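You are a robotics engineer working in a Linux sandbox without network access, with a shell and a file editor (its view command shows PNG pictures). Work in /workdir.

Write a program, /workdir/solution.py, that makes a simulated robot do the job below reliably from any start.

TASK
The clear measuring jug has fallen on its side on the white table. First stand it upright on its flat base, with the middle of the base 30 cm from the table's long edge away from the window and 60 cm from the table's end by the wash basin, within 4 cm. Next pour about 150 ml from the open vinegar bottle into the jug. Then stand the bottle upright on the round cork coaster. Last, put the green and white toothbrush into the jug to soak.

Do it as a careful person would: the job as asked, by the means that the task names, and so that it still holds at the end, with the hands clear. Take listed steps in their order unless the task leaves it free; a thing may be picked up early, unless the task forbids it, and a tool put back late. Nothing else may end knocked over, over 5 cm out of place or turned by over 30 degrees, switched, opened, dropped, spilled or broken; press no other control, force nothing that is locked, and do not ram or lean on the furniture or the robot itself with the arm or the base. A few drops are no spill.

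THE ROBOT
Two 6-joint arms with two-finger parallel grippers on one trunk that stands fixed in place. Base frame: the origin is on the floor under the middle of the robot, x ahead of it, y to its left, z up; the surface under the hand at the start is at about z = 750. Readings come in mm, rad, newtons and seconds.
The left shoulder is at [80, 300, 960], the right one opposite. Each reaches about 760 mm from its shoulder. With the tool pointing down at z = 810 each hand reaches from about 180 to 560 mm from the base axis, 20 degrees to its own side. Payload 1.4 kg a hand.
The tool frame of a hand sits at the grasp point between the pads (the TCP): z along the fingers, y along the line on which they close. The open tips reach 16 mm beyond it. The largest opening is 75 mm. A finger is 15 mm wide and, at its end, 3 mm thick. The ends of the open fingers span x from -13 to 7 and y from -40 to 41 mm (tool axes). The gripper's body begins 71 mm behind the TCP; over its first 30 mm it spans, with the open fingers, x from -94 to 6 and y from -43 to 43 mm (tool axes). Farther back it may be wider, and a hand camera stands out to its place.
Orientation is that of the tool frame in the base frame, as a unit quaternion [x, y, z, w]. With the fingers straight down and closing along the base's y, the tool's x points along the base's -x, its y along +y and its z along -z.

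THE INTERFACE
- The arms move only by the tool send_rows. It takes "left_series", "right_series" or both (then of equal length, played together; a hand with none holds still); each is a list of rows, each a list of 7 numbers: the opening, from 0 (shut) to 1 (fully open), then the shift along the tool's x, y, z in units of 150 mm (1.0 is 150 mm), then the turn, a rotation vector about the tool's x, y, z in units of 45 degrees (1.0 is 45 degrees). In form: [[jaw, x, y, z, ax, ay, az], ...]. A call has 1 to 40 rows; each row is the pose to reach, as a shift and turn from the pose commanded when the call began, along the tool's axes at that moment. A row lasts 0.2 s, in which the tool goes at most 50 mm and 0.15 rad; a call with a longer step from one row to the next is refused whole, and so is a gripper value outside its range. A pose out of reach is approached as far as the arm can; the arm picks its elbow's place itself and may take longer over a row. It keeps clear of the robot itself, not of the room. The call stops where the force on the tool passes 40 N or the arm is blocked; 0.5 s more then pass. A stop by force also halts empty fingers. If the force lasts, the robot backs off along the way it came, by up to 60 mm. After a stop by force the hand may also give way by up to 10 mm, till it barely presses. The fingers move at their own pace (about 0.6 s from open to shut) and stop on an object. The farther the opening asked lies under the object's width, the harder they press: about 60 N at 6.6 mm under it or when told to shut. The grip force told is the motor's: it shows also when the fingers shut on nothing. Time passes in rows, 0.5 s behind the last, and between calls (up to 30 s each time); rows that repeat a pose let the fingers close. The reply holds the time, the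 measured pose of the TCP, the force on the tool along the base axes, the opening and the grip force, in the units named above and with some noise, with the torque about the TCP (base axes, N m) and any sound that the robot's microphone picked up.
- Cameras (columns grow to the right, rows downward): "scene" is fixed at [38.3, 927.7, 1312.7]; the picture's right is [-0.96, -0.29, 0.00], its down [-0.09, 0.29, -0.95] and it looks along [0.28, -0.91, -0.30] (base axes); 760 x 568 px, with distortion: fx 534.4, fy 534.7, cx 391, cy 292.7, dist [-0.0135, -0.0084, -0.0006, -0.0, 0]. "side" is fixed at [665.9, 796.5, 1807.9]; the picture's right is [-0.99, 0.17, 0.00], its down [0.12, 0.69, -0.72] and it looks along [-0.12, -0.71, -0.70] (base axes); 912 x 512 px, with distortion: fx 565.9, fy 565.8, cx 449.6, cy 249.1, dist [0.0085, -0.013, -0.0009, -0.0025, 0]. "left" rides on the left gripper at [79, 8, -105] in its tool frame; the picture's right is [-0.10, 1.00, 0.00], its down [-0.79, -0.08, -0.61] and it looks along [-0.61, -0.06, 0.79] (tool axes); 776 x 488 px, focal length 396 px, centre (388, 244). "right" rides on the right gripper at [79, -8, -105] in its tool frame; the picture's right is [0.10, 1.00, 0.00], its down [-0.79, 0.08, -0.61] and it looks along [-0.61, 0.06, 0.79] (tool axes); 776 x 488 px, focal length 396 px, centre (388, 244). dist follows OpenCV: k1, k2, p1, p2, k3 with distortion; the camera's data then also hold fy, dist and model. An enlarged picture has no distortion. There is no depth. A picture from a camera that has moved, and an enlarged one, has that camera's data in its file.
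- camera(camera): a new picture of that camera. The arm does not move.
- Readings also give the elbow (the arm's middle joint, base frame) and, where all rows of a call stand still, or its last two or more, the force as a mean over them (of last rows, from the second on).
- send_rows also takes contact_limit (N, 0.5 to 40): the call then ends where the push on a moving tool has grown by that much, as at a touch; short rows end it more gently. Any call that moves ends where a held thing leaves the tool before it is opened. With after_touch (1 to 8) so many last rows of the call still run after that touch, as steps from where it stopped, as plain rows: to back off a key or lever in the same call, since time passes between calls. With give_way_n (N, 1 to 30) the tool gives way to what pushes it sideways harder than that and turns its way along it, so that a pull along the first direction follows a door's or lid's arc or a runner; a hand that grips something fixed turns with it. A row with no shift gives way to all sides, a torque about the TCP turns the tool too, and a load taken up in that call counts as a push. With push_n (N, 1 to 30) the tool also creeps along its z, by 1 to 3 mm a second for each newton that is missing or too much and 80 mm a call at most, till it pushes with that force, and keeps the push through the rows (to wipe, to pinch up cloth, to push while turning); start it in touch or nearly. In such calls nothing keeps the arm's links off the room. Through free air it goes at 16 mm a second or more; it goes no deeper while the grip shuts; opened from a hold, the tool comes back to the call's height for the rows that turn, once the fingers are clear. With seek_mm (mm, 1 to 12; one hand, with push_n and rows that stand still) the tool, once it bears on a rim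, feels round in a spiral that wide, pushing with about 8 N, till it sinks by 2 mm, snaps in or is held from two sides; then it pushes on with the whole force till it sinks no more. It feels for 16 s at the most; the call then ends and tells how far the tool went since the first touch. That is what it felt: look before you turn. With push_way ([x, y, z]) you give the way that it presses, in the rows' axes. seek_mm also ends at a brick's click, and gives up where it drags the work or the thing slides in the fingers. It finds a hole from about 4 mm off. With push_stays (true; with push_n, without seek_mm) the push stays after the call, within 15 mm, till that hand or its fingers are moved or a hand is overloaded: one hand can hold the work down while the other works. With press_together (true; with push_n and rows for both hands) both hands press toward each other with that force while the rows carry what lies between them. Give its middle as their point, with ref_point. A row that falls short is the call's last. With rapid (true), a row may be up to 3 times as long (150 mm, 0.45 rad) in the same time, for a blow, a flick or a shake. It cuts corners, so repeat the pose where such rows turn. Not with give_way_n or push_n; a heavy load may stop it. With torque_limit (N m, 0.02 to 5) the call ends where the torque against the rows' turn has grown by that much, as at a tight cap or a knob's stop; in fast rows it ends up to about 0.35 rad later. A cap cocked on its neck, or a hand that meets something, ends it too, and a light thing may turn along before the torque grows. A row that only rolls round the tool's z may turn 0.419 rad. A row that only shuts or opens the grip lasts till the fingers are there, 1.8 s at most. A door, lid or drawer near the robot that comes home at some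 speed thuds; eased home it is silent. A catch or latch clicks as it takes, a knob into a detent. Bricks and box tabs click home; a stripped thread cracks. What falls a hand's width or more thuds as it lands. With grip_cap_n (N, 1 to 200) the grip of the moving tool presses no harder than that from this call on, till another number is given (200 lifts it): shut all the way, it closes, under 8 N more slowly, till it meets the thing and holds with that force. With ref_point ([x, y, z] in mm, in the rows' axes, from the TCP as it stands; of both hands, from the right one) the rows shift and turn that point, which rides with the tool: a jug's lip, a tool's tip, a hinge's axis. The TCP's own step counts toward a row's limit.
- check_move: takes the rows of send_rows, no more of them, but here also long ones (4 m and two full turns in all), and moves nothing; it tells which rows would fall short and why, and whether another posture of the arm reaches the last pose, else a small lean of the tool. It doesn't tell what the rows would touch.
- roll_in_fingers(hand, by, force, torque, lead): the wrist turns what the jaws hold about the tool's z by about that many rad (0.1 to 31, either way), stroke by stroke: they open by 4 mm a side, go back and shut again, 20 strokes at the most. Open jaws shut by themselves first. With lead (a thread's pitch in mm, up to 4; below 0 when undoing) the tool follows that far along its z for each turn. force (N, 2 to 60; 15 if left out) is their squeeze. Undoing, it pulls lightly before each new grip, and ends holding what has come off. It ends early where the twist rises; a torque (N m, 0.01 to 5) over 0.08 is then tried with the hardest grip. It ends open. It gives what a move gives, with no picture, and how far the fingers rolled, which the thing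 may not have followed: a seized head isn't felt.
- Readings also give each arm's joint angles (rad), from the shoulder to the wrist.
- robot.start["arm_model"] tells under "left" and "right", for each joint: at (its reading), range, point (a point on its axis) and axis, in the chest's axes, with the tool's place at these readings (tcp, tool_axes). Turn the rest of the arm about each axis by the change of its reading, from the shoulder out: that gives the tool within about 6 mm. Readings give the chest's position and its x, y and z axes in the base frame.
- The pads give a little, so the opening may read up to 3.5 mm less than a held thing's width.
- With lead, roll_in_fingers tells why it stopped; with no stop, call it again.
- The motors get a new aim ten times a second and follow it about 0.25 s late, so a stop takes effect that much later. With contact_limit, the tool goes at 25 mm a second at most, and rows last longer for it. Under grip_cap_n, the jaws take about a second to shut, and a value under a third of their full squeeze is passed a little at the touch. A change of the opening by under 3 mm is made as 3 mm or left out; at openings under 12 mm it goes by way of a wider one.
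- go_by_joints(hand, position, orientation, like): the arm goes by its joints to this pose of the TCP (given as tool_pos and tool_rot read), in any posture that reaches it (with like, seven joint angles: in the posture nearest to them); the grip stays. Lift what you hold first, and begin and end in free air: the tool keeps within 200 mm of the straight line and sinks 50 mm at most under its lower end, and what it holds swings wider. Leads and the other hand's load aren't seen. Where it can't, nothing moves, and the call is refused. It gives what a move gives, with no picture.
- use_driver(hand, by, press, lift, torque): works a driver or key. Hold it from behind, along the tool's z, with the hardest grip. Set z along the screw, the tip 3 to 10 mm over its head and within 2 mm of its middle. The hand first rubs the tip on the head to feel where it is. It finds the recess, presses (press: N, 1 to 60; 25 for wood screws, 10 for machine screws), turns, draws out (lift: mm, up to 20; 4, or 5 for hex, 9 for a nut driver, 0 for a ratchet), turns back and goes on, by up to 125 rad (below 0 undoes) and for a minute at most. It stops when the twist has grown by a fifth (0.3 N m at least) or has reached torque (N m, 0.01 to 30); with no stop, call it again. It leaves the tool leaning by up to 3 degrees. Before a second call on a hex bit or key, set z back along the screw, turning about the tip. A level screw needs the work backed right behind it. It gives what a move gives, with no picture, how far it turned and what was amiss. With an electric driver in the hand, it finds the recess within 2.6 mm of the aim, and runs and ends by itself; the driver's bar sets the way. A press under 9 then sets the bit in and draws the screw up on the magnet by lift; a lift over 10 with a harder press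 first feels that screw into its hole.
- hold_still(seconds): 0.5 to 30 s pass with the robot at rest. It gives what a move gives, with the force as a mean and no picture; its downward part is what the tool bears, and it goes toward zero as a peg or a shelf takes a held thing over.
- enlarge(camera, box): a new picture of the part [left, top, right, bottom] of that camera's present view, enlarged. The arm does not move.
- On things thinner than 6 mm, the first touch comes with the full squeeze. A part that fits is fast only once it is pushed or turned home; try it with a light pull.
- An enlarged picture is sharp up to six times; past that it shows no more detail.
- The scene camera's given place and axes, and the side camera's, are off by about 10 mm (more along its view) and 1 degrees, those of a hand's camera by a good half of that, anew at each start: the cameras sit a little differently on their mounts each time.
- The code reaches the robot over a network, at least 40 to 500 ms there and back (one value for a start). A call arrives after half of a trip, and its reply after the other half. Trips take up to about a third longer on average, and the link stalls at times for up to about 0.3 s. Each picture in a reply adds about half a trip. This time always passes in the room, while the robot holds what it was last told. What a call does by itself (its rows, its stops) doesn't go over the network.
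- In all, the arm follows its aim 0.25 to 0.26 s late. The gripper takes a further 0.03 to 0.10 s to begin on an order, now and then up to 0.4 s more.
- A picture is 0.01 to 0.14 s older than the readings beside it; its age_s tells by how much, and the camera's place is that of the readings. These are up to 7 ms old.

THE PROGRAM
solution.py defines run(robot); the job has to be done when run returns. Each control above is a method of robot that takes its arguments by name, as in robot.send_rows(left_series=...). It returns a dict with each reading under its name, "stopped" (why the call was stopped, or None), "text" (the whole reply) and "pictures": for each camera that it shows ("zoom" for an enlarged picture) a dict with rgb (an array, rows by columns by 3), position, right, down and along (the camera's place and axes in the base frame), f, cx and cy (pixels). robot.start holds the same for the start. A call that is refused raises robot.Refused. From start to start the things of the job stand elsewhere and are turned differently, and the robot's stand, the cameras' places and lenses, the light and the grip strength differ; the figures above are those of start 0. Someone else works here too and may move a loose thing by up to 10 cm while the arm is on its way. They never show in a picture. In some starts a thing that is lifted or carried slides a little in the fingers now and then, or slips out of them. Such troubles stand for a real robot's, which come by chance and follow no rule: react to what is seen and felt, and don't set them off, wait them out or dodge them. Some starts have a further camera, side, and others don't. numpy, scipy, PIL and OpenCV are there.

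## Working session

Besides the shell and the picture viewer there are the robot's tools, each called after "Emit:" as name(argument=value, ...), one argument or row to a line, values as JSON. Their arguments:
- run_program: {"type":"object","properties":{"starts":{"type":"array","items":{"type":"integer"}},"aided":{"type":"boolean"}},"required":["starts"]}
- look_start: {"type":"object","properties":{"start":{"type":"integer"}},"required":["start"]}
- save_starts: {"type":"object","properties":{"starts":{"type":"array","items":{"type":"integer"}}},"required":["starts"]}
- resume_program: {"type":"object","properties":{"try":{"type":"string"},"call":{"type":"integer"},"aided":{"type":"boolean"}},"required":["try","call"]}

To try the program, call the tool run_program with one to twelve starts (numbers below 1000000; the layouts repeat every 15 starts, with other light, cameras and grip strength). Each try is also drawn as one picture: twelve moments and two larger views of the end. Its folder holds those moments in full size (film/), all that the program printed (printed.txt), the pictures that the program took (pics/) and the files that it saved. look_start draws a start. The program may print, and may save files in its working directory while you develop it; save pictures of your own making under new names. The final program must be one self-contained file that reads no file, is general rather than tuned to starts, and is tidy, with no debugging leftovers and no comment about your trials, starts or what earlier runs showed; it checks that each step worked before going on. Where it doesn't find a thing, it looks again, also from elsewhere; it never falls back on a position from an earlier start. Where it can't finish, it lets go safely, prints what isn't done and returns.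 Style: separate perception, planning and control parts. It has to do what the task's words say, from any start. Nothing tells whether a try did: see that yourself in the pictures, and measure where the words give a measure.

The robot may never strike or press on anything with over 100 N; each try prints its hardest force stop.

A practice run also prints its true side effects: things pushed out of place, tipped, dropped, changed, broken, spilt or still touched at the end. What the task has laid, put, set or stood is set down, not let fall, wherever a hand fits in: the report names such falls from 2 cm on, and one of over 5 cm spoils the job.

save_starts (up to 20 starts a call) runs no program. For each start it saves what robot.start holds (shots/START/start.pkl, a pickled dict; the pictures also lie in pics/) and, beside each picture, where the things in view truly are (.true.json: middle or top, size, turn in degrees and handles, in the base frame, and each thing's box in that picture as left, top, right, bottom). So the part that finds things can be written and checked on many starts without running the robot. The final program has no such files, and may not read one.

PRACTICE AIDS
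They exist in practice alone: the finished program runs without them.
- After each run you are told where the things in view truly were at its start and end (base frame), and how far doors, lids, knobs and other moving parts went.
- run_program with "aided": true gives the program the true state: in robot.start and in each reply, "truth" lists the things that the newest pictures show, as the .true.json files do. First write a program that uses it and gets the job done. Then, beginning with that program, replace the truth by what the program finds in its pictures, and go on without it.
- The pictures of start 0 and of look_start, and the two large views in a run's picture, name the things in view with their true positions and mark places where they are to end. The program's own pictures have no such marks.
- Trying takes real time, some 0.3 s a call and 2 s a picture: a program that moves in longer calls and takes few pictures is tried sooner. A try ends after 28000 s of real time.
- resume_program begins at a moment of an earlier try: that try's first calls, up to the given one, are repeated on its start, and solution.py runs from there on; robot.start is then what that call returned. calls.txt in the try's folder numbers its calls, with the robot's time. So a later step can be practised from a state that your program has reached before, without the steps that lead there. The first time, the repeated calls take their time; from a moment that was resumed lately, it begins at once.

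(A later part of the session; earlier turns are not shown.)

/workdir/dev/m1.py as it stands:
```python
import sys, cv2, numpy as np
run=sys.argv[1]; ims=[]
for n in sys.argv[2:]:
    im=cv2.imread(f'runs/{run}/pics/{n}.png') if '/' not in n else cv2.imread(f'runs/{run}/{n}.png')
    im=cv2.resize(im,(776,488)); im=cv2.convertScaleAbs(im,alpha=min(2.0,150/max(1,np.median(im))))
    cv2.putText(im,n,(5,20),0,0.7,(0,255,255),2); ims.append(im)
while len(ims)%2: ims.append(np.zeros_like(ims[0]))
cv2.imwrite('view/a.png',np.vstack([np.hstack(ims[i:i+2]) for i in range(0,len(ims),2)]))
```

View /workdir/view/a.png

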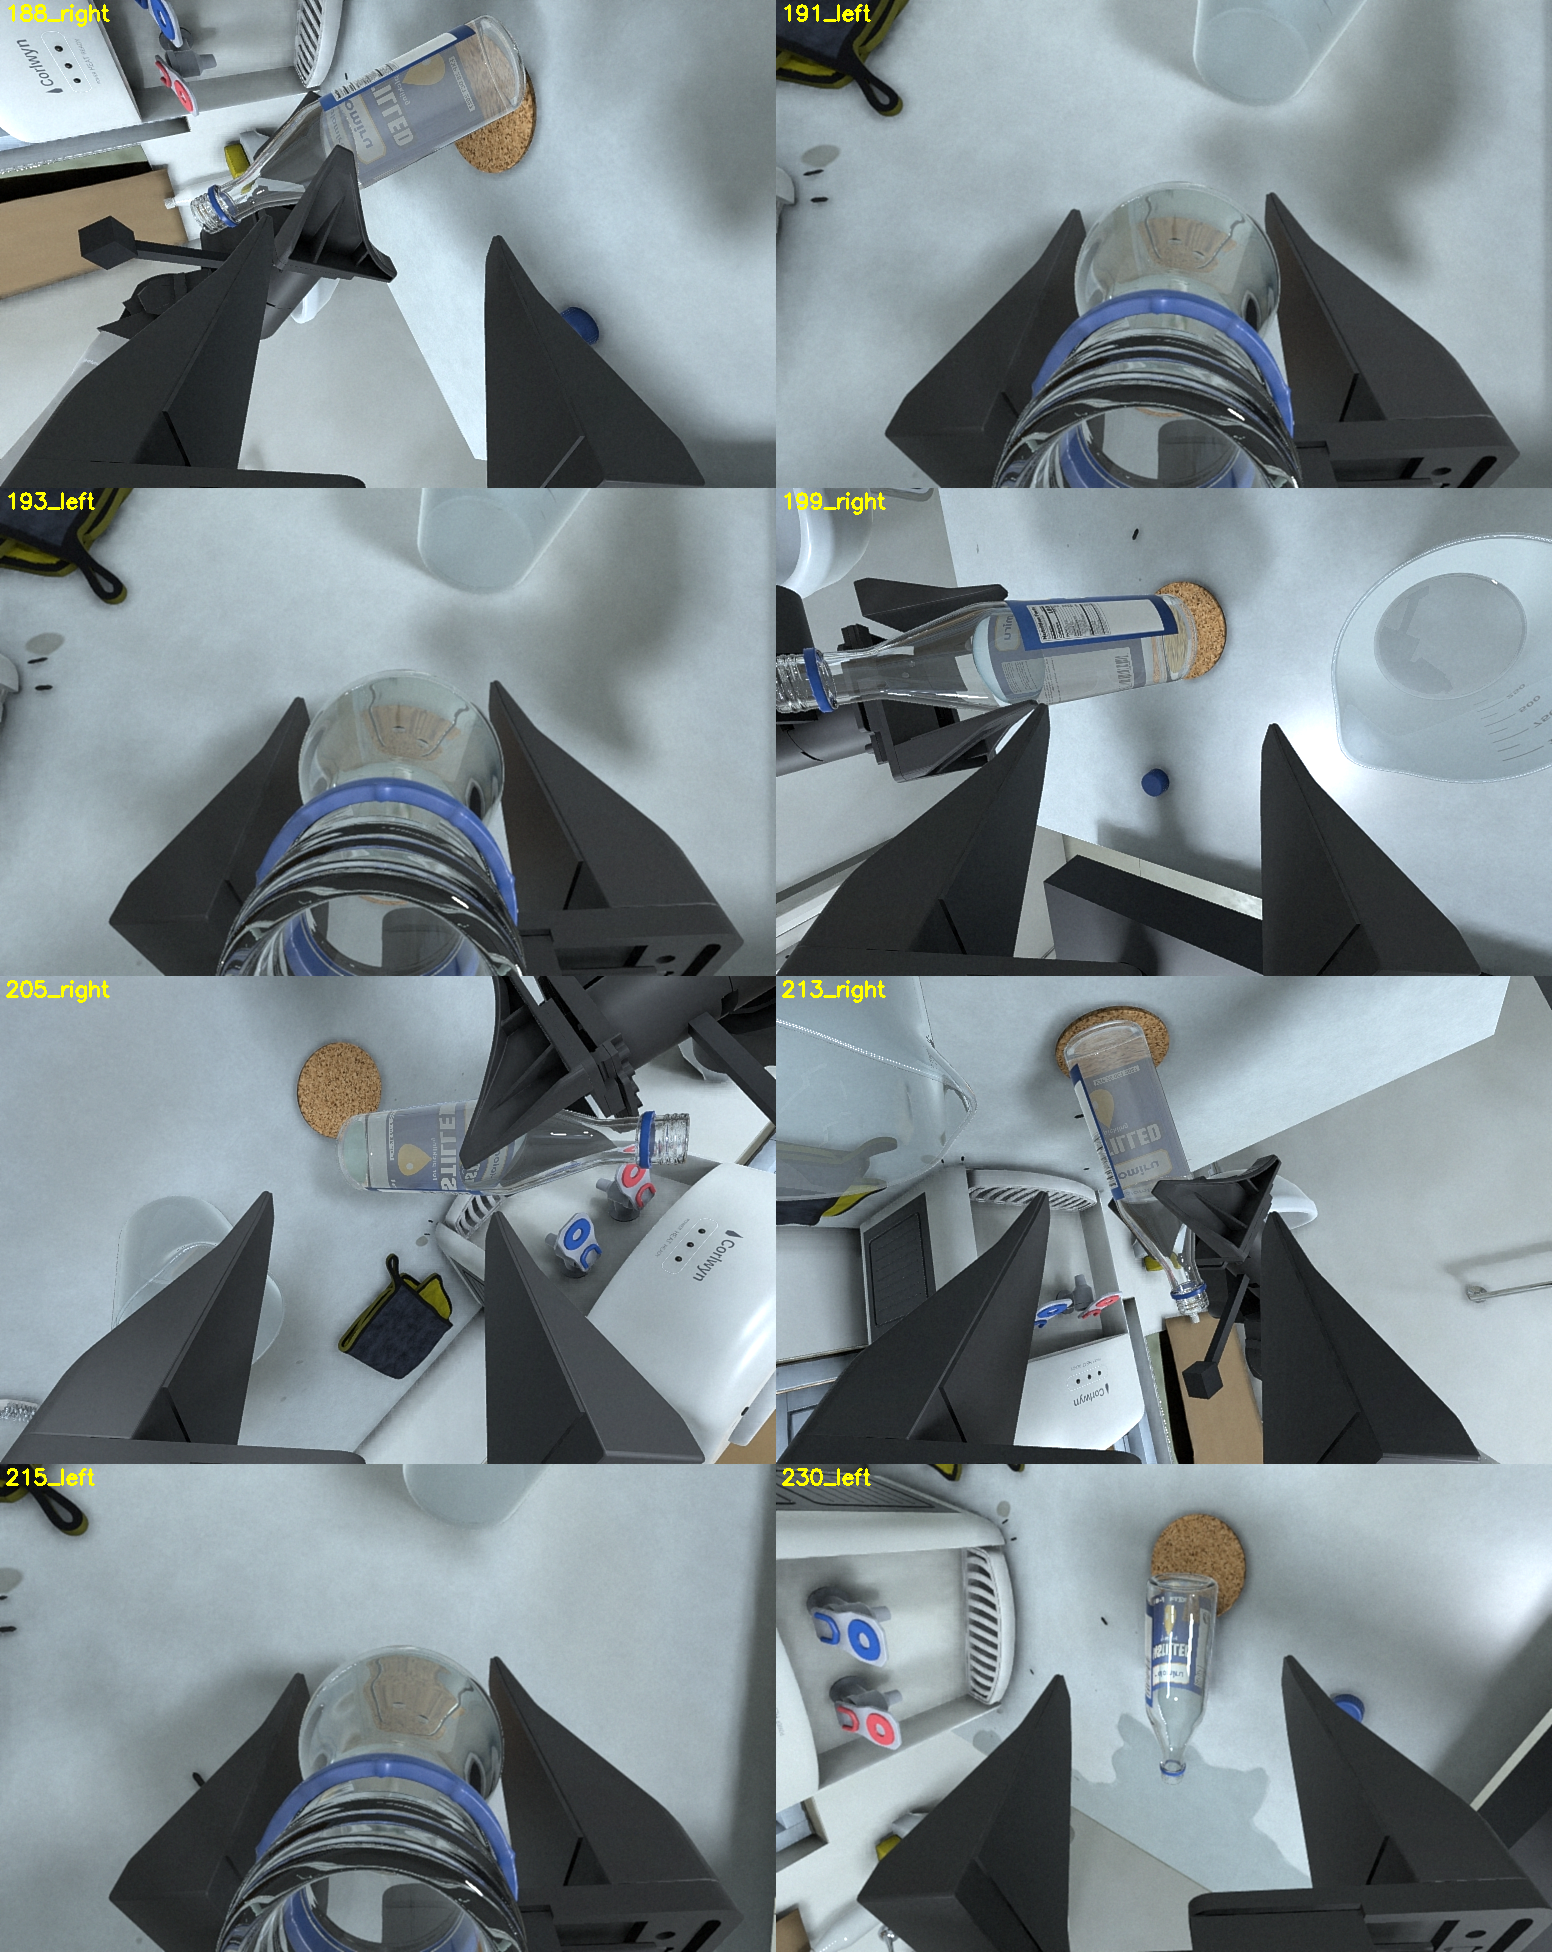

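```bash
cd /workdir; python3 dev/m1.py 045_start138 119_left 122_left 129_left 135_right 139_right 141_zoom 176_zoom film/04_293s; grep -n "def fit_hold" -A32 src/*.py; grep -n "HANDLING = " -B8 -A10 src/*.py
```

```text
src/b_things.py:200:def fit_hold(views, outline, tool, held, tries):
src/b_things.py-201-    """A held thing's pose. Besides its last hold, so many slides between the pads are tried, straight and turning."""
src/b_things.py-202-    def rate(poses, blur_mm=0.0, detail=10):
src/b_things.py-203-        edges = merit(views, outline, poses, blur_mm, detail, clutter=0.1 if blur_mm else 0.25)
src/b_things.py-204-        return edges + (0.5 * label_score(views, poses, blur_mm) if outline is bottle_outline else 0)
src/b_things.py-205-
src/b_things.py-206-    slides = np.array(list(itertools.product(range(-36, 37, 4), [0], range(-28, 29, 4), range(-36, 37, 6))))
src/b_things.py-207-    poses = tool @ pose(about(1, slides[:, 3] / (72 if outline is jug_outline else 120)), slides[:, :3]) @ held
src/b_things.py-208-    turning, not_downward = slides[:, 3] != 0, np.linalg.norm(slides[:, :3], axis=1) + slides[:, :3] @ tool[2, :3]
src/b_things.py-209-    doubt = 0.0004 * np.linalg.norm(slides, axis=1) + 0.0015 * not_downward + 0.045 * len(views) * turning
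src/b_things.py-210-    best = [doubt.argmin()]
src/b_things.py-211-    if tries:
src/b_things.py-212-        rough = rate(poses, 1.4, 6) - doubt
src/b_things.py-213-        best += [k for kind in (turning, ~turning) for k in peaks(np.where(kind, rough, -np.inf), slides, tries, 10)]
src/b_things.py-214-    fits = np.array([fit_pose(rate, poses[k], [0.03, 0.04 if turning[k] else 0.008, 0.03, 3, 3, 3],
src/b_things.py-215-                              inverse(held)[:3, 3], FINE_BLURS, tool[:3, :3], trust=0.02) for k in best])
src/b_things.py-216-    return fits[np.argmax(rate(fits) - doubt[best])]
src/b_things.py-217-
src/b_things.py-218-
src/b_things.py-219-def find_table_corner(views):
src/b_things.py-220-    """Pose of the corner between the near long edge and the left end, x across the table; None if unclear."""
src/b_things.py-221-    def line(axis, offsets, along):
src/b_things.py-222-        slopes = np.radians(np.arange(-6, 6.01, 0.2))
src/b_things.py-223-        grid = np.stack(np.meshgrid(offsets, along, [TABLE_Z], indexing="ij"), -1)[:, :, 0][..., [axis, 1 - axis, 2]]
src/b_things.py-224-        total, seen = np.zeros((2,) + grid.shape[:2], np.float32)
src/b_things.py-225-        for view in views:
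src/b_things.py-226-            pixels = view.project(grid)
src/b_things.py-227-            way = unit(view.project(grid + np.eye(3)[1 - axis]) - pixels)
src/b_things.py-228-            field = lookup(view.edges(1.4), pixels)
src/b_things.py-229-            total += field[..., 0] * (way[..., 0] ** 2 - way[..., 1] ** 2) + field[..., 1] * 2 * way.prod(-1)
src/b_things.py-230-            seen += lookup(view.mask, pixels)
src/b_things.py-231-        evidence = total / (seen + 0.7)
src/b_things.py-232-        slant = slopes[:, None, None] * (along - along.mean()) / (offsets[1] - offsets[0])
src/c_plans.py-24-    "opening",      # with which the hand comes
src/c_plans.py-25-    "standoffs",    # the distances from which it looks again
src/c_plans.py-26-    "press",        # how far it sinks before it shuts, so that the fingertips surely touch the table
src/c_plans.py-27-    "held",         # the range of its opening once the thing is held
src/c_plans.py-28-    "mass",         # in kg
src/c_plans.py-29-    "low",          # how much lower than elsewhere the fingers may go
src/c_plans.py-30-    "lift",         # how high the thing is lifted
src/c_plans.py-31-    "rest"])        # the height of the thing's origin when it rests on the table
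src/c_plans.py:32:HANDLING = {"jug": Handling(38.0, (80, 34), 0.0, (-1, 13), 0.12, 25.0, 60.0, 0.0),
src/c_plans.py-33-            "bottle": Handling(MAX_OPENING, (85, 52), 0.0, (58, 70), 0.68, 25.0, 170.0, 0.0),
src/c_plans.py-34-            "brush": Handling(44.0, (90, 35), 5.0, (3, 18), 0.0, 60.0, 80.0, Brush.AXIS_Z)}
src/c_plans.py-35-
src/c_plans.py-36-
src/c_plans.py-37-def rim_grasps():
src/c_plans.py-38-    """Pinches of the wall at the rim, clear of handle and spout, with the fingers slanted along the rim."""
src/c_plans.py-39-    pinches = [pose(about(1, Jug.TAPER) @ tool_axes(-UP, [way, 0, 0]) @ about(1, -slant), [58, 0, 134])
src/c_plans.py-40-               for way in (1, -1) for slant in np.radians([0, 20, 35, 45, 55])]
src/c_plans.py-41-    places = np.radians(np.r_[45:136:15, -135:-44:15])
src/c_plans.py-42-    grasps = np.array([pose(about(2, place)) @ pinch for place in places for pinch in pinches])
```

View /workdir/view/a.png

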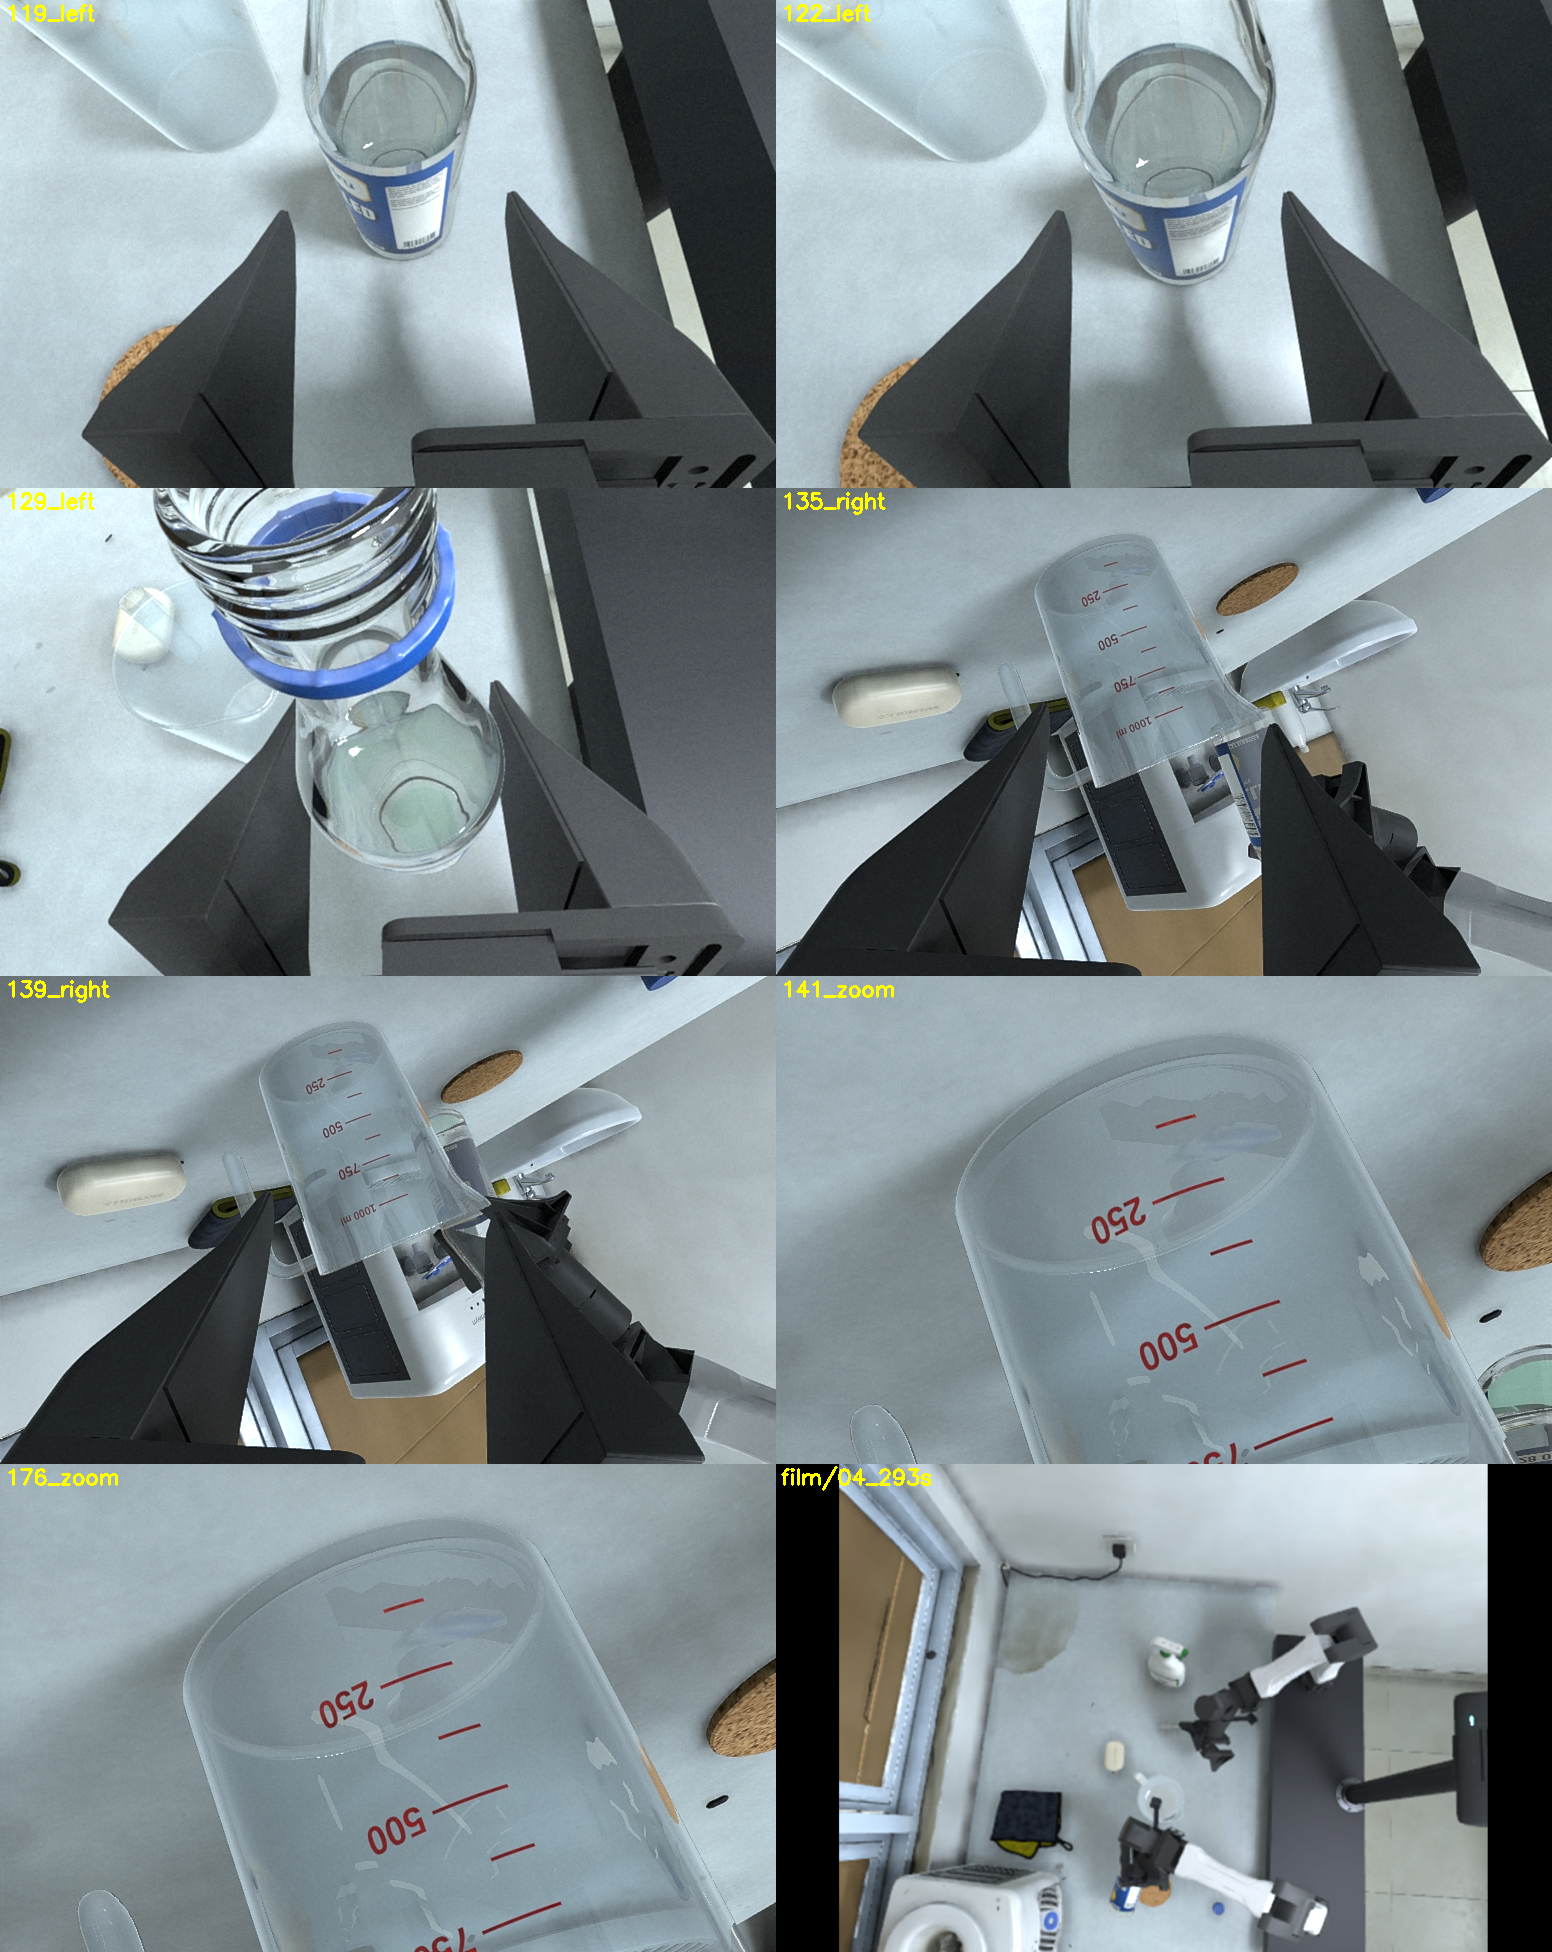

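```bash
cd /workdir; cat src/c_plans.py
```

```text
def backed(poses, lengths):
    """Tool poses (..., 4, 4) drawn back along the fingers by each of the lengths: (..., n, 4, 4)."""
    return poses[..., None, :, :] @ shift(-np.outer(lengths, UP))


def raised(poses, heights):
    return shift(np.outer(heights, UP)) @ poses[..., None, :, :]


def gap_to(clouds, points):
    """The least distance from each set of points (..., n, 3) to the clouds, up to 100."""
    tree = cKDTree(np.vstack(list(clouds) + [[[0, 0, -1000]]]))
    return np.minimum(tree.query(points, distance_upper_bound=100)[0].min(-1), 100)


def fits_hand(grasps, shape, opening, least):
    """Which grasps (tool poses in the thing's frame) let the open hand come in without touching the thing."""
    hand, tree = hand_spheres("left", opening), cKDTree(shape.points(4.0))
    gap = tree.query(apply(backed(grasps, (0, 15, 30)), hand[:, :3]))[0] - hand[:, 3]
    return (gap[..., :FINGER_SPHERES].min((1, 2)) > least) & (gap[..., FINGER_SPHERES:].min((1, 2)) > 7)


Handling = collections.namedtuple("Handling", [
    "opening",      # with which the hand comes
    "standoffs",    # the distances from which it looks again
    "press",        # how far it sinks before it shuts, so that the fingertips surely touch the table
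    "held",         # the range of its opening once the thing is held
    "mass",         # in kg
    "low",          # how much lower than elsewhere the fingers may go
    "lift",         # how high the thing is lifted
    "rest"])        # the height of the thing's origin when it rests on the table
HANDLING = {"jug": Handling(38.0, (80, 34), 0.0, (-1, 13), 0.12, 25.0, 60.0, 0.0),
            "bottle": Handling(MAX_OPENING, (85, 52), 0.0, (58, 70), 0.68, 25.0, 170.0, 0.0),
            "brush": Handling(44.0, (90, 35), 5.0, (3, 18), 0.0, 60.0, 80.0, Brush.AXIS_Z)}


def rim_grasps():
    """Pinches of the wall at the rim, clear of handle and spout, with the fingers slanted along the rim."""
    pinches = [pose(about(1, Jug.TAPER) @ tool_axes(-UP, [way, 0, 0]) @ about(1, -slant), [58, 0, 134])
               for way in (1, -1) for slant in np.radians([0, 20, 35, 45, 55])]
    places = np.radians(np.r_[45:136:15, -135:-44:15])
    grasps = np.array([pose(about(2, place)) @ pinch for place in places for pinch in pinches])
    return grasps[fits_hand(grasps, Jug, HANDLING["jug"].opening, 1.5)]


def handle_grasps(jug):
    """Grips across the handle of the jug as it lies, no deeper than the table lets the fingertips go."""
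    opening, slants = HANDLING["jug"].opening, np.radians(np.arange(-45, 46, 15))
    grasps = np.array([pose(about(0, slant) @ tool_axes([0, side, 0], [way, 0, 0]), [93.5, 0, z])
                       for side, way, slant, z in itertools.product((1, -1), (1, -1), slants, (60, 80, 100))])
    tips = apply(jug @ grasps, list(itertools.product((-9, 7), (-opening / 2 - 2, opening / 2 + 2), [15])))
    back = np.maximum(TABLE_Z + 1 - tips[..., 2].min(1), 0) / np.maximum(-(jug @ grasps)[:, 2, 2], 0.1)
    grasps = (grasps @ shift(-np.outer(back, UP)))[back < 17]
    return grasps[fits_hand(grasps, Jug, opening, 1.5)]


def bottle_grasps():
    """Grips round the body from the side, the fingers along x and a little downward."""
    grasps = np.array([pose(about(1, dip) @ tool_axes([1, 0, 0], [0, way, 0]), [0, 0, height]) @ shift([0, 0, 4])
                       for way in (1, -1) for height in (92, 106) for dip in np.radians([10, 18, 25, 34])])
    return grasps[fits_hand(grasps, Bottle, MAX_OPENING, 1.0)]


def camera_is_up(grasp):
    return grasp[2, 0] > 0


def brush_grasps(places=(-62,), slants=(-15, -7, 0, 12, 24, 36)):
    """Grips across the handle, as far from its end as the jug's depth allows, the fingers slanted toward the head."""
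    grasps = []
    for x, way, slant in itertools.product(places, (1, -1), np.radians(slants)):
        R = about(1, -slant) @ tool_axes(-UP, [0, way, 0])
        lowest = (np.array([[-9, 0, 13], [0, 0, 16], [7, 0, 16]]) @ R[2]).min()
        grasps.append(pose(R, np.array([x, 0, 0]) - R[:, 2] * (lowest + Brush.AXIS_Z - 1.5) / R[2, 2]))
    return np.array(grasps)


def rate_pick(space, name, tools):
    way_in = backed(tools, np.linspace(HANDLING[name].standoffs[0], 0, 4))
    ease = space.rate(np.concatenate([way_in, raised(tools, (25, 50))], -3), HANDLING[name].low)
    return ease * space.roominess(way_in[..., 0, :, :])


def rate_place(space, name, tools):
    way_out = backed(tools, np.linspace(0, HANDLING[name].standoffs[0], 4))
    ease = space.rate(np.concatenate([raised(tools, (50, 25)), way_out], -3), HANDLING[name].low)
    return ease * space.roominess(way_out[..., -1, :, :])


def ranked(rating, count):
    """Index tuples of the best ratings above zero."""
    order = np.argsort(-rating, axis=None)[:count]
    return [np.unravel_index(k, rating.shape) for k in order if rating.flat[k] > 0]


def best_rating(options):
    return options[0][0] if options else -1.0


def joint_rating(*ratings):
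    """Mostly the worst of the ratings; the others decide between equals."""
    ratings = np.broadcast_arrays(*ratings)
    return np.min(ratings, axis=0) * (1 + 0.3 * np.mean(np.clip(ratings, 0, 1), axis=0))


def jug_goals(scene):
    """The jug's poses at its place, and how well each leaves room round it; the handle should not face the bottle."""
    goals = pose(about(2, np.radians(np.arange(0, 360, 10))), scene.jug_place)
    room = (gap_to(scene.clouds(without=("jug", "brush")), apply(goals, Jug.points(15))) - 8) / 35
    return goals, np.minimum(room, 1.0 - 0.35 * np.maximum(0, goals[:, :3, 0] @ unit([-0.5, 1, 0])))


def plan_jug(space, scene, goals, liking):
    """Options (rating, grasp), best first, for taking the jug to one of the goals: by the rim, else by the handle."""
    for grasps, worth in ((rim_grasps(), 1.0), (handle_grasps(scene["jug"]), 0.05)):
        pick = rate_pick(space, "jug", scene["jug"] @ grasps)
        grasps, pick = grasps[pick > 0], pick[pick > 0]
        if len(grasps) and len(goals):
            rating = joint_rating(pick[:, None], rate_place(space, "jug", goals @ grasps[:, None]), liking).max(1)
            if rating.max() > 0:
                return [(worth * rating[k], grasps[k]) for k, in ranked(rating, 5)]
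    return []


def rate_jug_places(space, scene, resting):
    """How well the jug can be taken by its rim where it rests in each of the poses."""
    return np.max([rate_pick(space, "jug", resting @ grasp) for grasp in rim_grasps()[::2]], axis=0)


def spun(T, step=10):
    return T @ pose(about(2, np.radians(np.arange(0, 360, step))))


class Pour:
    """The held bottle's poses as it tips toward a heading, its lip as low over the jug as bottle and hand allow."""
    TILTS = np.radians(np.arange(0, 111, 5))
    LIP = np.array([Bottle.LIP_RADIUS, 0, Bottle.HEIGHT])
    SHORT = np.interp(np.degrees(TILTS), [0, 15, 45, 110], [120, 100, 20, 20])     # of the jug's middle
    LEAST = np.interp(np.degrees(TILTS), [0, 60], [Bottle.HEIGHT + HANDLING["bottle"].lift, Jug.HEIGHT + 28])

    def __init__(self, grasp, spin, way):
        self.way, self.spin = way, spin
        hand = hand_spheres("left", 2 * Bottle.RADIUS)
        body = np.vstack([Bottle.points(6.0), skin(apply(grasp, hand[:, :3]), hand[:, 3] + 6)]) @ about(2, spin).T
        body = (body - self.LIP) @ np.swapaxes(about(1, self.TILTS), 1, 2)
        aside = np.maximum(np.hypot(body[..., 0] - self.SHORT[:, None], body[..., 1]) - Jug.RIM_RADIUS - 8, 0)
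        allowed = np.where(aside < 14, Jug.HEIGHT + np.sqrt(np.maximum(14 ** 2 - aside ** 2, 0)), 42)
        heights = (allowed - body[..., 2]).max(1)
        self.heights = np.maximum(np.maximum.accumulate(heights[::-1])[::-1], self.LEAST)

    def poses(self, jug, degrees):
        """Bottle poses (ways, tilts, 4, 4)."""
        way, tilts = np.asarray(self.way)[..., None], np.radians(degrees)
        lip = jug[:3, 3] - np.interp(tilts, self.TILTS, self.SHORT)[:, None] * heading(way)
        lip = lip + np.interp(tilts, self.TILTS, self.heights)[:, None] * UP
        return pose(about(2, way) @ about(1, tilts), lip) @ shift(-self.LIP) @ pose(about(2, self.spin))


def plan_pour(space, scene, grasp):
    """Options (rating, pour), best first."""
    ways = np.radians(np.arange(0, 360, 15))
    spins = np.radians(np.arange(-90, 91, 22.5)) - np.arctan2(grasp[1, 2], grasp[0, 2])
    handle_and_spout = np.vstack([Jug.HANDLE, [-Jug.RIM_RADIUS - Jug.SPOUT, 0, Jug.HEIGHT]])
    others = scene.clouds(without=("bottle", "jug")) + [apply(scene["jug"], handle_and_spout)]
    toward_watcher = heading(ways) @ unit((space.other_shoulder - scene["jug"][:3, 3]) * [0.3, 1, 0])
    open_view = np.interp(toward_watcher, [-1, -0.5, 0, 1], [0.05, 0.3, 0.75, 1.0])
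    rating = []
    for spin in spins:
        pour = Pour(grasp, spin, ways)
        bottles = pour.poses(scene["jug"], np.arange(0, 101, 10))
        room = gap_to(others, apply(bottles, Bottle.points(25))).min(-1)
        drop = np.interp(np.radians(70), pour.TILTS, pour.heights) - Jug.HEIGHT
        ease = space.rate(bottles @ grasp, wanted=16.0)
        rating.append(joint_rating(ease, (room - 8) / 14, min(1, 45 / drop), open_view))
    rating = np.array(rating)
    return [(rating[k, m], Pour(grasp, spins[k], ways[m])) for k, m in ranked(rating, 8)]


class Dose:
    """How far to tip the bottle next: each degree frees about as much vinegar, which runs out over some seconds."""
    FIRST, LAST, ML_PER_DEGREE, LAG = 68.0, 102.0, 25.0, 3.5

    def __init__(self, amount):
        self.amount, self.tilt, self.pending, self.flowing, self.steps = amount, self.FIRST, 0.0, False, 0

    def restart(self, amount):
        """Go on from a settled amount; a top-up goes back to the last tilt and at least one step further."""
        self.amount, self.pending, self.steps = amount, 0.3 * self.pending, 0

    def advance(self):
        if self.flowing:
            wanted = np.clip(0.7 * (AMOUNT_ML - self.amount) + 5, 15, 60)
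            step = np.clip((wanted - self.pending) / self.ML_PER_DEGREE, 0, 2)
        else:
            step = (3.0 if self.tilt < 76 else 2.0) if self.amount < 70 else 1.0
        self.tilt, self.pending, self.steps = self.tilt + step, self.pending + step * self.ML_PER_DEGREE, self.steps + 1

    def note(self, reading, seconds):
        """Take in the gauge's reading; where it lags far behind, go by what should have run."""
        run = self.pending * (1 - np.exp(-seconds / self.LAG))
        self.pending -= run
        self.flowing = self.flowing or reading > self.amount + 8
        if self.flowing:
            self.amount = max(reading, self.amount + run * (0.4 if reading > self.amount - 8 else 1.0))

    @property
    def complete(self):
        enough = self.flowing and self.steps > 0 and self.amount + 0.6 * self.pending + 7 > AMOUNT_ML
        return enough or self.tilt > self.LAST


def plan_set_down(space, name, goals, grasp, liking=1.0):
    """Options (rating, goal), best first."""
    rating = joint_rating(rate_place(space, name, goals @ grasp), liking)
    return [(rating[k], goals[k]) for k, in ranked(rating, 8)]


def coaster_goals(scene):
    return spun(shift(scene["coaster"][:3, 3] + Coaster.HEIGHT * UP))


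def plan_coaster(space, scene, grasp):
    return plan_set_down(space, "bottle", coaster_goals(scene), grasp)


def resting_goals(scene, name, origin, textures):
    """Poses in which a thing rests on the table round its first pose, and how well each keeps near and in the clear."""
    place = np.r_[origin[:2, 3], TABLE_Z]
    rests = [shift(HANDLING[name].rest * UP)] + [shift(-place) @ origin] * (name == "jug" and not is_upright(origin))
    offsets = np.vstack([[0, 0, 0], circle(60, 0, 6), circle(120, 0, 12), circle(180, 0, 12)])
    goals = (spun(shift(place + offsets)[:, None], 20)[:, :, None] @ np.array(rests)).reshape(-1, 4, 4)
    points, area = apply(goals, Scene.SHAPES[name].points(20)), scene.area()
    inside = ((points[..., :2] > area[:, 0]) & (points[..., :2] < area[:, 1] - 60)).all((1, 2))
    away = np.hypot(*(goals[:, :2, 3] - place[:2]).T)
    plain = np.max([texture.plain_share(points * [1, 1, 0]) for texture in textures], axis=0)
    missing = [lathe([0, 50], [0, 150], 15) * [1, 1, 0] + np.r_[last[:2], TABLE_Z]
               for other, last in scene.sought.items()
               if last is not None and scene[other] is None and other != "brush"]
    rating = np.min([(gap_to(scene.clouds(without=(name,)), points) - 8) / 30, 0.2 + gap_to(missing, points) / 20,
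                     1 - away / 400, np.where(away < 1, 1, 0.1 + 0.9 * plain ** 12)], axis=0)
    return goals[inside & (rating > 0)], rating[inside & (rating > 0)]


def bottle_holds(space, scene, needs):
    """The ways (space, grasp, rating) of holding the bottle with which all the plans in needs can be carried out."""
    for grasp in bottle_grasps():
        for sign in (1, -1) if camera_is_up(grasp) else (0,):
            ratings = [0.7 if sign else 1.0]
            for plan in needs:
                if ratings[-1] > 0:
                    ratings.append(min(best_rating(plan(space.rolled(sign), scene, grasp)), 1.0))
            if ratings[-1] > 0:
                yield space.rolled(sign), grasp, ratings


def plan_bottle(space, scene, needs):
    """Options (rating, grasp), best first, for taking the bottle."""
    options = []
    for room, grasp, ratings in bottle_holds(space, scene, needs):
        grasps = spun(np.eye(4)) @ grasp
        rating = joint_rating(rate_pick(room, "bottle", scene["bottle"] @ grasps), *ratings)
        options += [(rating[k], grasps[k]) for k, in ranked(rating, 3)]
    return sorted(options, key=lambda option: -option[0])[:8]


def rate_bottle_places(space, scene, standing, needs):
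    """How well the bottle can be taken, from any side, where it stands in each of the poses."""
    rating = np.full(len(standing), -1.0)
    for room, grasp, ratings in bottle_holds(space, scene, needs):
        rating = np.maximum(rating, np.minimum(rate_pick(room, "bottle", standing @ grasp), min(ratings)))
    return np.where(distance(standing[:, None], standing) < 1, rating, -1.0).max(1)


def brush_goals(scene):
    """Poses of the brush with its head on the jug's floor and its handle leaning toward the far rim."""
    ways, leans, spins = np.meshgrid(np.radians(np.arange(0, 360, 20)), np.radians([6, 15, 24]),
                                     np.radians(np.arange(0, 360, 30)), indexing="ij")
    R = about(2, ways) @ about(1, np.pi / 2 - leans) @ about(0, spins)
    head = scene["jug"][:3, 3] + heading(ways) * 30 + (Jug.FLOOR + 7) * UP
    spout = np.abs(heading(ways) @ scene["jug"][:3, 0])
    liking = 1 - 1.2 * (0.42 - leans) - 0.05 * spout
    return (pose(R, head) @ shift([-Brush.HALF, 0, 0])).reshape(-1, 4, 4), liking.ravel()


def plan_dip(space, scene, grasp):
    """Options (rating, goal), best first, for lowering the brush into the jug from above its rim."""
    goals, liking = brush_goals(scene)
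    tools = goals @ grasp
    way = np.concatenate([raised(tools, np.linspace(Jug.HEIGHT + 25, 0, 5)), backed(tools, (25, 50))], -3)
    rating = joint_rating(space.rate(way, wanted=16.0), liking)
    return [(rating[k], goals[k]) for k, in ranked(rating, 8)]


def rate_brush_grasps(space, scene, lying):
    """How well each grasp takes the brush from each of its lying poses into the jug: (poses, grasps)."""
    grasps = brush_grasps()
    pick = rate_pick(space, "brush", lying[:, None] @ grasps)
    dip = [best_rating(plan_dip(space, scene, g)) if p > 0 else -1 for g, p in zip(grasps, pick.max(0))]
    return joint_rating(pick, dip)


def rate_brush_places(space, scene, lying):
    return rate_brush_grasps(space, scene, lying).max(1)


def plan_brush(space, scene):
    """Options (rating, grasp), best first, for a grasp with which the brush goes into the jug."""
    rating, grasps = rate_brush_grasps(space, scene, scene["brush"][None])[0], brush_grasps()
    return [(rating[k], grasps[k]) for k, in ranked(rating, 4)]


def plan_brush_move(space, scene):
    """Options (rating, grasp), best first, for just taking the brush up."""
    grasps = brush_grasps((-62, -38, -14, 10), np.arange(-45, 46, 15))
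    rating = joint_rating(rate_pick(space, "brush", scene["brush"] @ grasps), 1 - np.abs(grasps[:, 0, 2]))
    return [(rating[k], grasps[k]) for k, in ranked(rating, 4)]
```

```bash
cd /workdir; sed -n 1,218p src/b_things.py; cat dev/replay.py
```

```text
# --------------------------------------------------------------------------------------
# Perception: finding the things
# --------------------------------------------------------------------------------------

WORK_AREA = ((150.0, 760.0), (-620.0, 660.0))       # the part of the table that is searched
WORK_DEPTH = 510.0                                  # from the near edge; behind that stands the water dispenser
FINE_BLURS = (2, 1.4, 1, 0.7, 0, 0)                 # for fits that start within a few mm


def curve(points):
    """The middles and directions of the pieces of a line through points (..., n, 3)."""
    return (points[..., 1:, :] + points[..., :-1, :]) / 2, np.diff(points, axis=-2)


def ring(radius, z, count):
    return curve(heading(np.linspace(0, 2 * np.pi, count + 1)) * np.reshape(radius, (-1, 1)) + [0, 0, z])


def front(eye, radius, z, count):
    """The part of a ring that faces the eyes (n, 3)."""
    angles = np.arctan2(eye[:, 1], eye[:, 0])[:, None] + np.linspace(-1.25, 1.25, count + 1)
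    return curve(heading(angles) * radius + [0, 0, z])


def flanks(eye, lower, upper, count):
    """The two outlines of a cone between two (radius, height), as seen from eyes (n, 3)."""
    (r0, z0), (r1, z1) = lower, upper
    at_eye = r0 + (r1 - r0) / (z1 - z0) * (eye[:, 2] - z0)
    spread = np.arccos(np.clip(at_eye / (np.hypot(eye[:, 0], eye[:, 1]) + 1e-6), -1, 1))
    radii, heights = np.linspace(r0, r1, count + 1)[:, None], np.linspace(z0, z1, count + 1)[:, None]
    facing = np.arctan2(eye[:, 1], eye[:, 0])
    return [curve(heading(facing + s * spread)[:, None] * radii + heights * UP) for s in (-1, 1)]


def jug_body(eye, n):
    return [ring(Jug.RIM_RADIUS, Jug.HEIGHT, 3 * n), ring(Jug.BASE_RADIUS - 1, 2, 3 * n),
            *flanks(eye, (Jug.radius(6), 6), (Jug.radius(130), 130), 3 * n // 2)]


def jug_outline(eye, n):
    angle = np.linspace(-np.pi, np.pi, 4 * n + 1)
    rim = Jug.RIM_RADIUS + Jug.SPOUT * np.exp(-((np.abs(angle) - np.pi) / 0.31) ** 2)
    bar = np.linspace(Jug.HANDLE[-1], Jug.HANDLE[-3], n + 1)
    across = unit(np.cross(bar - eye[:, None], UP) * Jug.HANDLE_HALF) * Jug.HANDLE_HALF
    return [curve(heading(angle) * rim[:, None] + [0, 0, Jug.HEIGHT]), curve(bar + across), curve(bar - across),
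            *jug_body(eye, n)[1:]]


def bottle_outline(eye, n):
    lines = [front(eye, Bottle.RADIUS, z, n) for z in Bottle.LABEL] + [front(eye, Bottle.RADIUS - 2, 2, n)]
    neck = [ring(Bottle.RING_RADIUS, Bottle.RING_Z + z, n) for z in (-2.5, 2.5)]
    body = flanks(eye, (Bottle.RADIUS, 10), (Bottle.RADIUS, 128), 2 * n)
    shoulder = flanks(eye, (30.3, 145), (17.7, 180), n)
    return lines + neck + [ring(Bottle.LIP_RADIUS, Bottle.HEIGHT, n)] + body + shoulder


def coaster_outline(eye, n):
    return [ring(Coaster.RADIUS, Coaster.HEIGHT - 1, 6 * n)]


def brush_outline(eye, n):
    x = np.linspace(-Brush.HALF + 4, Brush.HALF - 4, 3 * n + 1)
    line = x[:, None] * [1, 0, 0]
    across = unit(np.cross(eye[:, None] - line, [1, 0, 0])) * np.interp(x, Brush.STATIONS, Brush.RADII)[:, None]
    return [curve(line + across), curve(line - across)]


def edge_support(view, outline, poses, blur_mm=0.0, detail=10):
    """For each pose and each point of the outline, how well the picture has an edge along it there."""
    relative = inverse(view.pose) @ poses
    lines = outline(inverse(relative)[:, :3, 3], detail)
    points, ways = (np.concatenate([np.broadcast_to(line[k], (len(poses),) + line[k].shape[-2:]) for line in lines], 1)
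                    .astype(np.float32) for k in (0, 1))
    relative = relative.astype(np.float32)
    points, ways = apply(relative, points), ways @ np.swapaxes(relative[:, :3, :3], 1, 2)
    u, v = (ways[..., k] * points[..., 2] - points[..., k] * ways[..., 2] for k in (0, 1))
    pixels = view.local(points)
    field = lookup(view.edges(blur_mm * view.f / max(np.median(points[:, 0, 2]), 100)), pixels)
    return (field[..., 0] * (u * u - v * v) + field[..., 1] * 2 * u * v) / (u * u + v * v + 1e-9), pixels


def edge_score(views, outline, poses, blur_mm=0.0, detail=10):
    return sum(edge_support(view, outline, poses, blur_mm, detail)[0].mean(1) for view in views)


def merit(views, outline, poses, blur_mm=0.0, detail=10, clutter=0.25):
    """For each pose, the outline's support beyond what clutter would give its visible part."""
    found = [edge_support(view, outline, poses, blur_mm, detail) for view in views]
    return sum((support - clutter * lookup(view.mask, pixels)).mean(1) for view, (support, pixels) in zip(views, found))


def evidence(views, outline, T):
    """For each point of the outline: its support summed over the views, and how many of them see it."""
    total = seen = 0.0
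    for view in views:
        support, pixels = edge_support(view, outline, T[None])
        total, seen = total + support[0], seen + lookup(view.mask, pixels)[0]
    return total, seen


def agreement(views, outline, T):
    """The mean support of the outline where it is in view, and how many whole views of it that makes."""
    total, seen = evidence(views, outline, T)
    return total.mean() / (seen.mean() + 1e-6), seen.mean()


def confidence(views, outline, T):
    """High only if every line of the outline is supported, and in several views."""
    cuts = np.cumsum([points.shape[-2] for points, _ in outline(np.ones((1, 3)), 10)])[:-1]
    total, seen = (np.array([part.mean() for part in np.split(values, cuts)]) for values in evidence(views, outline, T))
    return np.exp(np.log(np.maximum(total / (seen + 1), 0.02)).mean())


def fit_outline(views, outline, *start, **options):
    return fit_pose(functools.partial(edge_score, views, outline), *start, **options)


def fit_pose(rate, start, spread, pivot, blurs=(4, 3, 2, 1.4, 1, 0.7, 0, 0), axes=np.eye(3), trust=0.004):
    """The pose near start that rate(poses, blur) scores highest.

    Spread is that of its turn about the pivot and of its shift, along the axes; trust is the start's weight.
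    """
    rng, spread, samples = np.random.default_rng(0), np.asarray(spread, float), 120
    middle = apply(start, [pivot])[0]

    def moved(x):
        x = x * spread
        return pose(turn(x[..., :3] @ axes.T), middle + x[..., 3:] @ axes.T) @ shift(-middle) @ start

    mean, shape = np.zeros(6), np.eye(6)
    for blur_mm in np.repeat(blurs, 2):
        x = mean + rng.normal(size=(samples, 6)) @ np.linalg.cholesky(shape).T
        x[0] = mean
        score = rate(moved(x), blur_mm)
        best = x[np.argsort(-score + trust * abs(score.max()) * (x ** 2).sum(1))[:samples // 8]]
        shape = 0.3 * shape + 0.7 * (best - mean).T @ (best - mean) / len(best) + 1e-5 * np.eye(6)
        mean = best.mean(0)
    return moved(mean)


def colour_share(views, name, points):
    """In what share of the views that see them the points have that colour; one view alone counts less."""
    total = seen = 0.0
    for view in views:
        pixels = view.project(points)
        total, seen = total + lookup(view.colour(name), pixels), seen + lookup(view.mask, pixels).astype(np.float32)
    return total / (seen + 0.3)


def peaks(score, points, count, apart):
    """Indices of the highest scores whose points lie apart."""
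    score, points, found = score.ravel().copy(), points.reshape(score.size, -1), []
    while len(found) < count and np.isfinite(score.max()):
        found.append(int(score.argmax()))
        score[np.linalg.norm(points - points[found[-1]], axis=1) < apart] = -np.inf
    return found


def viewing(views, point, radius):
    """The views that show something of a ball round the point."""
    probes = point + radius * np.vstack([np.eye(3), -np.eye(3), np.zeros((1, 3))])
    return [view for view in views if view.sees(probes).sum() >= 2]


def best_fit(views, outline, starts, spread, pivot, least):
    """Fit from several starts. The best pose, if its outline is supported well enough."""
    fits = []
    for start in starts:
        useful = viewing(views, apply(start, [pivot])[0], 50)
        if useful:
            T = fit_outline(useful, outline, start, spread, pivot)
            support, seen = agreement(useful, outline, T)
            if support > least and seen > 1.2:
                fits.append(T)
    return max(fits, key=lambda T: confidence(views, outline, T), default=None)


def rival_lead(views, outline, T, pivot):
    """By how much the outline fits better at some other place, to which the thing may have been moved, than at T."""
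    poses = shift(area_grid(0, 6.0, [(-108, 109)] * 2).reshape(-1, 3)) @ T
    poses = poses[distance(poses, T) > 25]
    start = poses[merit(views, outline, poses, 3.0, 6, clutter=0.1).argmax()]
    rival = fit_outline(views, outline, start, [0, 0, 0, 4, 4, 0], pivot, FINE_BLURS)
    return merit(views, outline, np.array([rival, T])) @ [1, -1] / len(views)


def label_score(views, poses, blur_mm=0.0):
    """For each pose of the bottle, how much bluer the picture is just inside its label's outline than just outside."""
    score = 0.0
    for view, sign in itertools.product(views, (1, -1)):
        relative, inset = inverse(view.pose) @ poses, sign * (2.0 + blur_mm)
        eye, radius, (low, high) = inverse(relative)[:, :3, 3], Bottle.RADIUS, Bottle.LABEL + np.array([inset, -inset])
        lines = [front(eye, radius, z, 10) for z in (low, high)]
        lines += flanks(eye, (radius - inset, low), (radius - inset, high), 10)
        points = apply(relative, np.concatenate([points for points, _ in lines], 1))
        score = score + sign * lookup(view.colour("blue"), view.local(points)).mean(1)
    return score


def fit_hold(views, outline, tool, held, tries):
    """A held thing's pose. Besides its last hold, so many slides between the pads are tried, straight and turning."""
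    def rate(poses, blur_mm=0.0, detail=10):
        edges = merit(views, outline, poses, blur_mm, detail, clutter=0.1 if blur_mm else 0.25)
        return edges + (0.5 * label_score(views, poses, blur_mm) if outline is bottle_outline else 0)

    slides = np.array(list(itertools.product(range(-36, 37, 4), [0], range(-28, 29, 4), range(-36, 37, 6))))
    poses = tool @ pose(about(1, slides[:, 3] / (72 if outline is jug_outline else 120)), slides[:, :3]) @ held
    turning, not_downward = slides[:, 3] != 0, np.linalg.norm(slides[:, :3], axis=1) + slides[:, :3] @ tool[2, :3]
    doubt = 0.0004 * np.linalg.norm(slides, axis=1) + 0.0015 * not_downward + 0.045 * len(views) * turning
    best = [doubt.argmin()]
    if tries:
        rough = rate(poses, 1.4, 6) - doubt
        best += [k for kind in (turning, ~turning) for k in peaks(np.where(kind, rough, -np.inf), slides, tries, 10)]
    fits = np.array([fit_pose(rate, poses[k], [0.03, 0.04 if turning[k] else 0.008, 0.03, 3, 3, 3],
                              inverse(held)[:3, 3], FINE_BLURS, tool[:3, :3], trust=0.02) for k in best])
    return fits[np.argmax(rate(fits) - doubt[best])]


exec(open('/workdir/dev/off.py').read())
import os
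def replay(run,start,upto):
    st=pickle.load(open(f'shots/{start}/start.pkl','rb'))
    class R: start=st
    job=Job(R()); cal=job.calibration; out={}; survey=[]
    names=[p[:-4] for p in sorted(os.listdir(f'runs/{run}/pics')) if p.endswith('.png') and p[4:-4] in SIDES and 0<int(p[:3])<=upto]
    for i,n in enumerate(names):
        side=n[4:]; J=json.load(open(f'runs/{run}/pics/{n}.json')); J['rgb']=cv2.imread(f'runs/{run}/pics/{n}.png')[...,::-1].copy()
        cam=pose(Rotation.from_matrix(np.stack([J[k] for k in ('right','down','along')],-1)).as_matrix(),J['position'])
        arm=job.arms[side]; arm.reading=arm.kinematics.inverse(cam@inverse(cal.mounts[side]))[0]; job.other(arm).reading=PARKED; arm.opening=75.
        v=View(J,side,arm.reading,75.,0.); 
        if i>=15 and int(n[:3])<upto-110: continue
        cal.add(v); job.eyes.mask(v); out[int(n[:3])]=v; v.forget=lambda:None
        if i<15:
            survey.append(v)
            if i in (7,14):
                own=[w for w in survey if w.side==side]; tips=find_fingertips(own)
                if tips is not None: cal.fingertips[side]=own[0],tips
            if i==14:
                cal.register((60,15)); job.scene.corner=find_table_corner(survey)
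        elif cal.connect(len(cal.views)-1,reach=24): cal.solve(rounds=4)
    return job,out
def cscore(views,area):
    grid = area_grid(TABLE_Z + Coaster.HEIGHT, 4.0, area)
    radius = 4.0 * np.hypot(*np.mgrid[-16:17, -16:17])
    inner = (radius > Bottle.RADIUS) & (radius < Coaster.RADIUS - 3)
    outer = (radius > Coaster.RADIUS + 4) & (radius < 66)
    score = cv2.filter2D(colour_share(views, "cork", grid), -1, inner / inner.sum() - 0.7 * outer / outer.sum())
    return round(float(score.max()),2),grid.reshape(-1,3)[score.argmax()]
if __name__=='__main__':
    job,V=replay('042_start129',129,302)
    for v in V.values(): del v.forget
    pickle.dump((job.scene.corner,{k:(v.rgb,v.mask,v.pose,v.f,v.centre) for k,v in V.items()}),open('/tmp/v129.pkl','wb'))
    area=job.scene.area(np.array([350,503,750.]))
    for ks in ([202,207],[202,207,211],[202,207,211,215],[294,298,302]):
        vs=[V[k] for k in ks]; b=find_bottle(vs,area); c=find_coaster(vs,area)
        print(ks,None if b is None else b[:3,3],None if c is None else c[:3,3],cscore(vs,area))
```

Emit:
save_starts(
  starts=[138],
)

```text
shots/138: start.pkl, pics/000_scene.true.json, pics/000_right.true.json, pics/000_left.true.json, pics/000_side.true.json
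```

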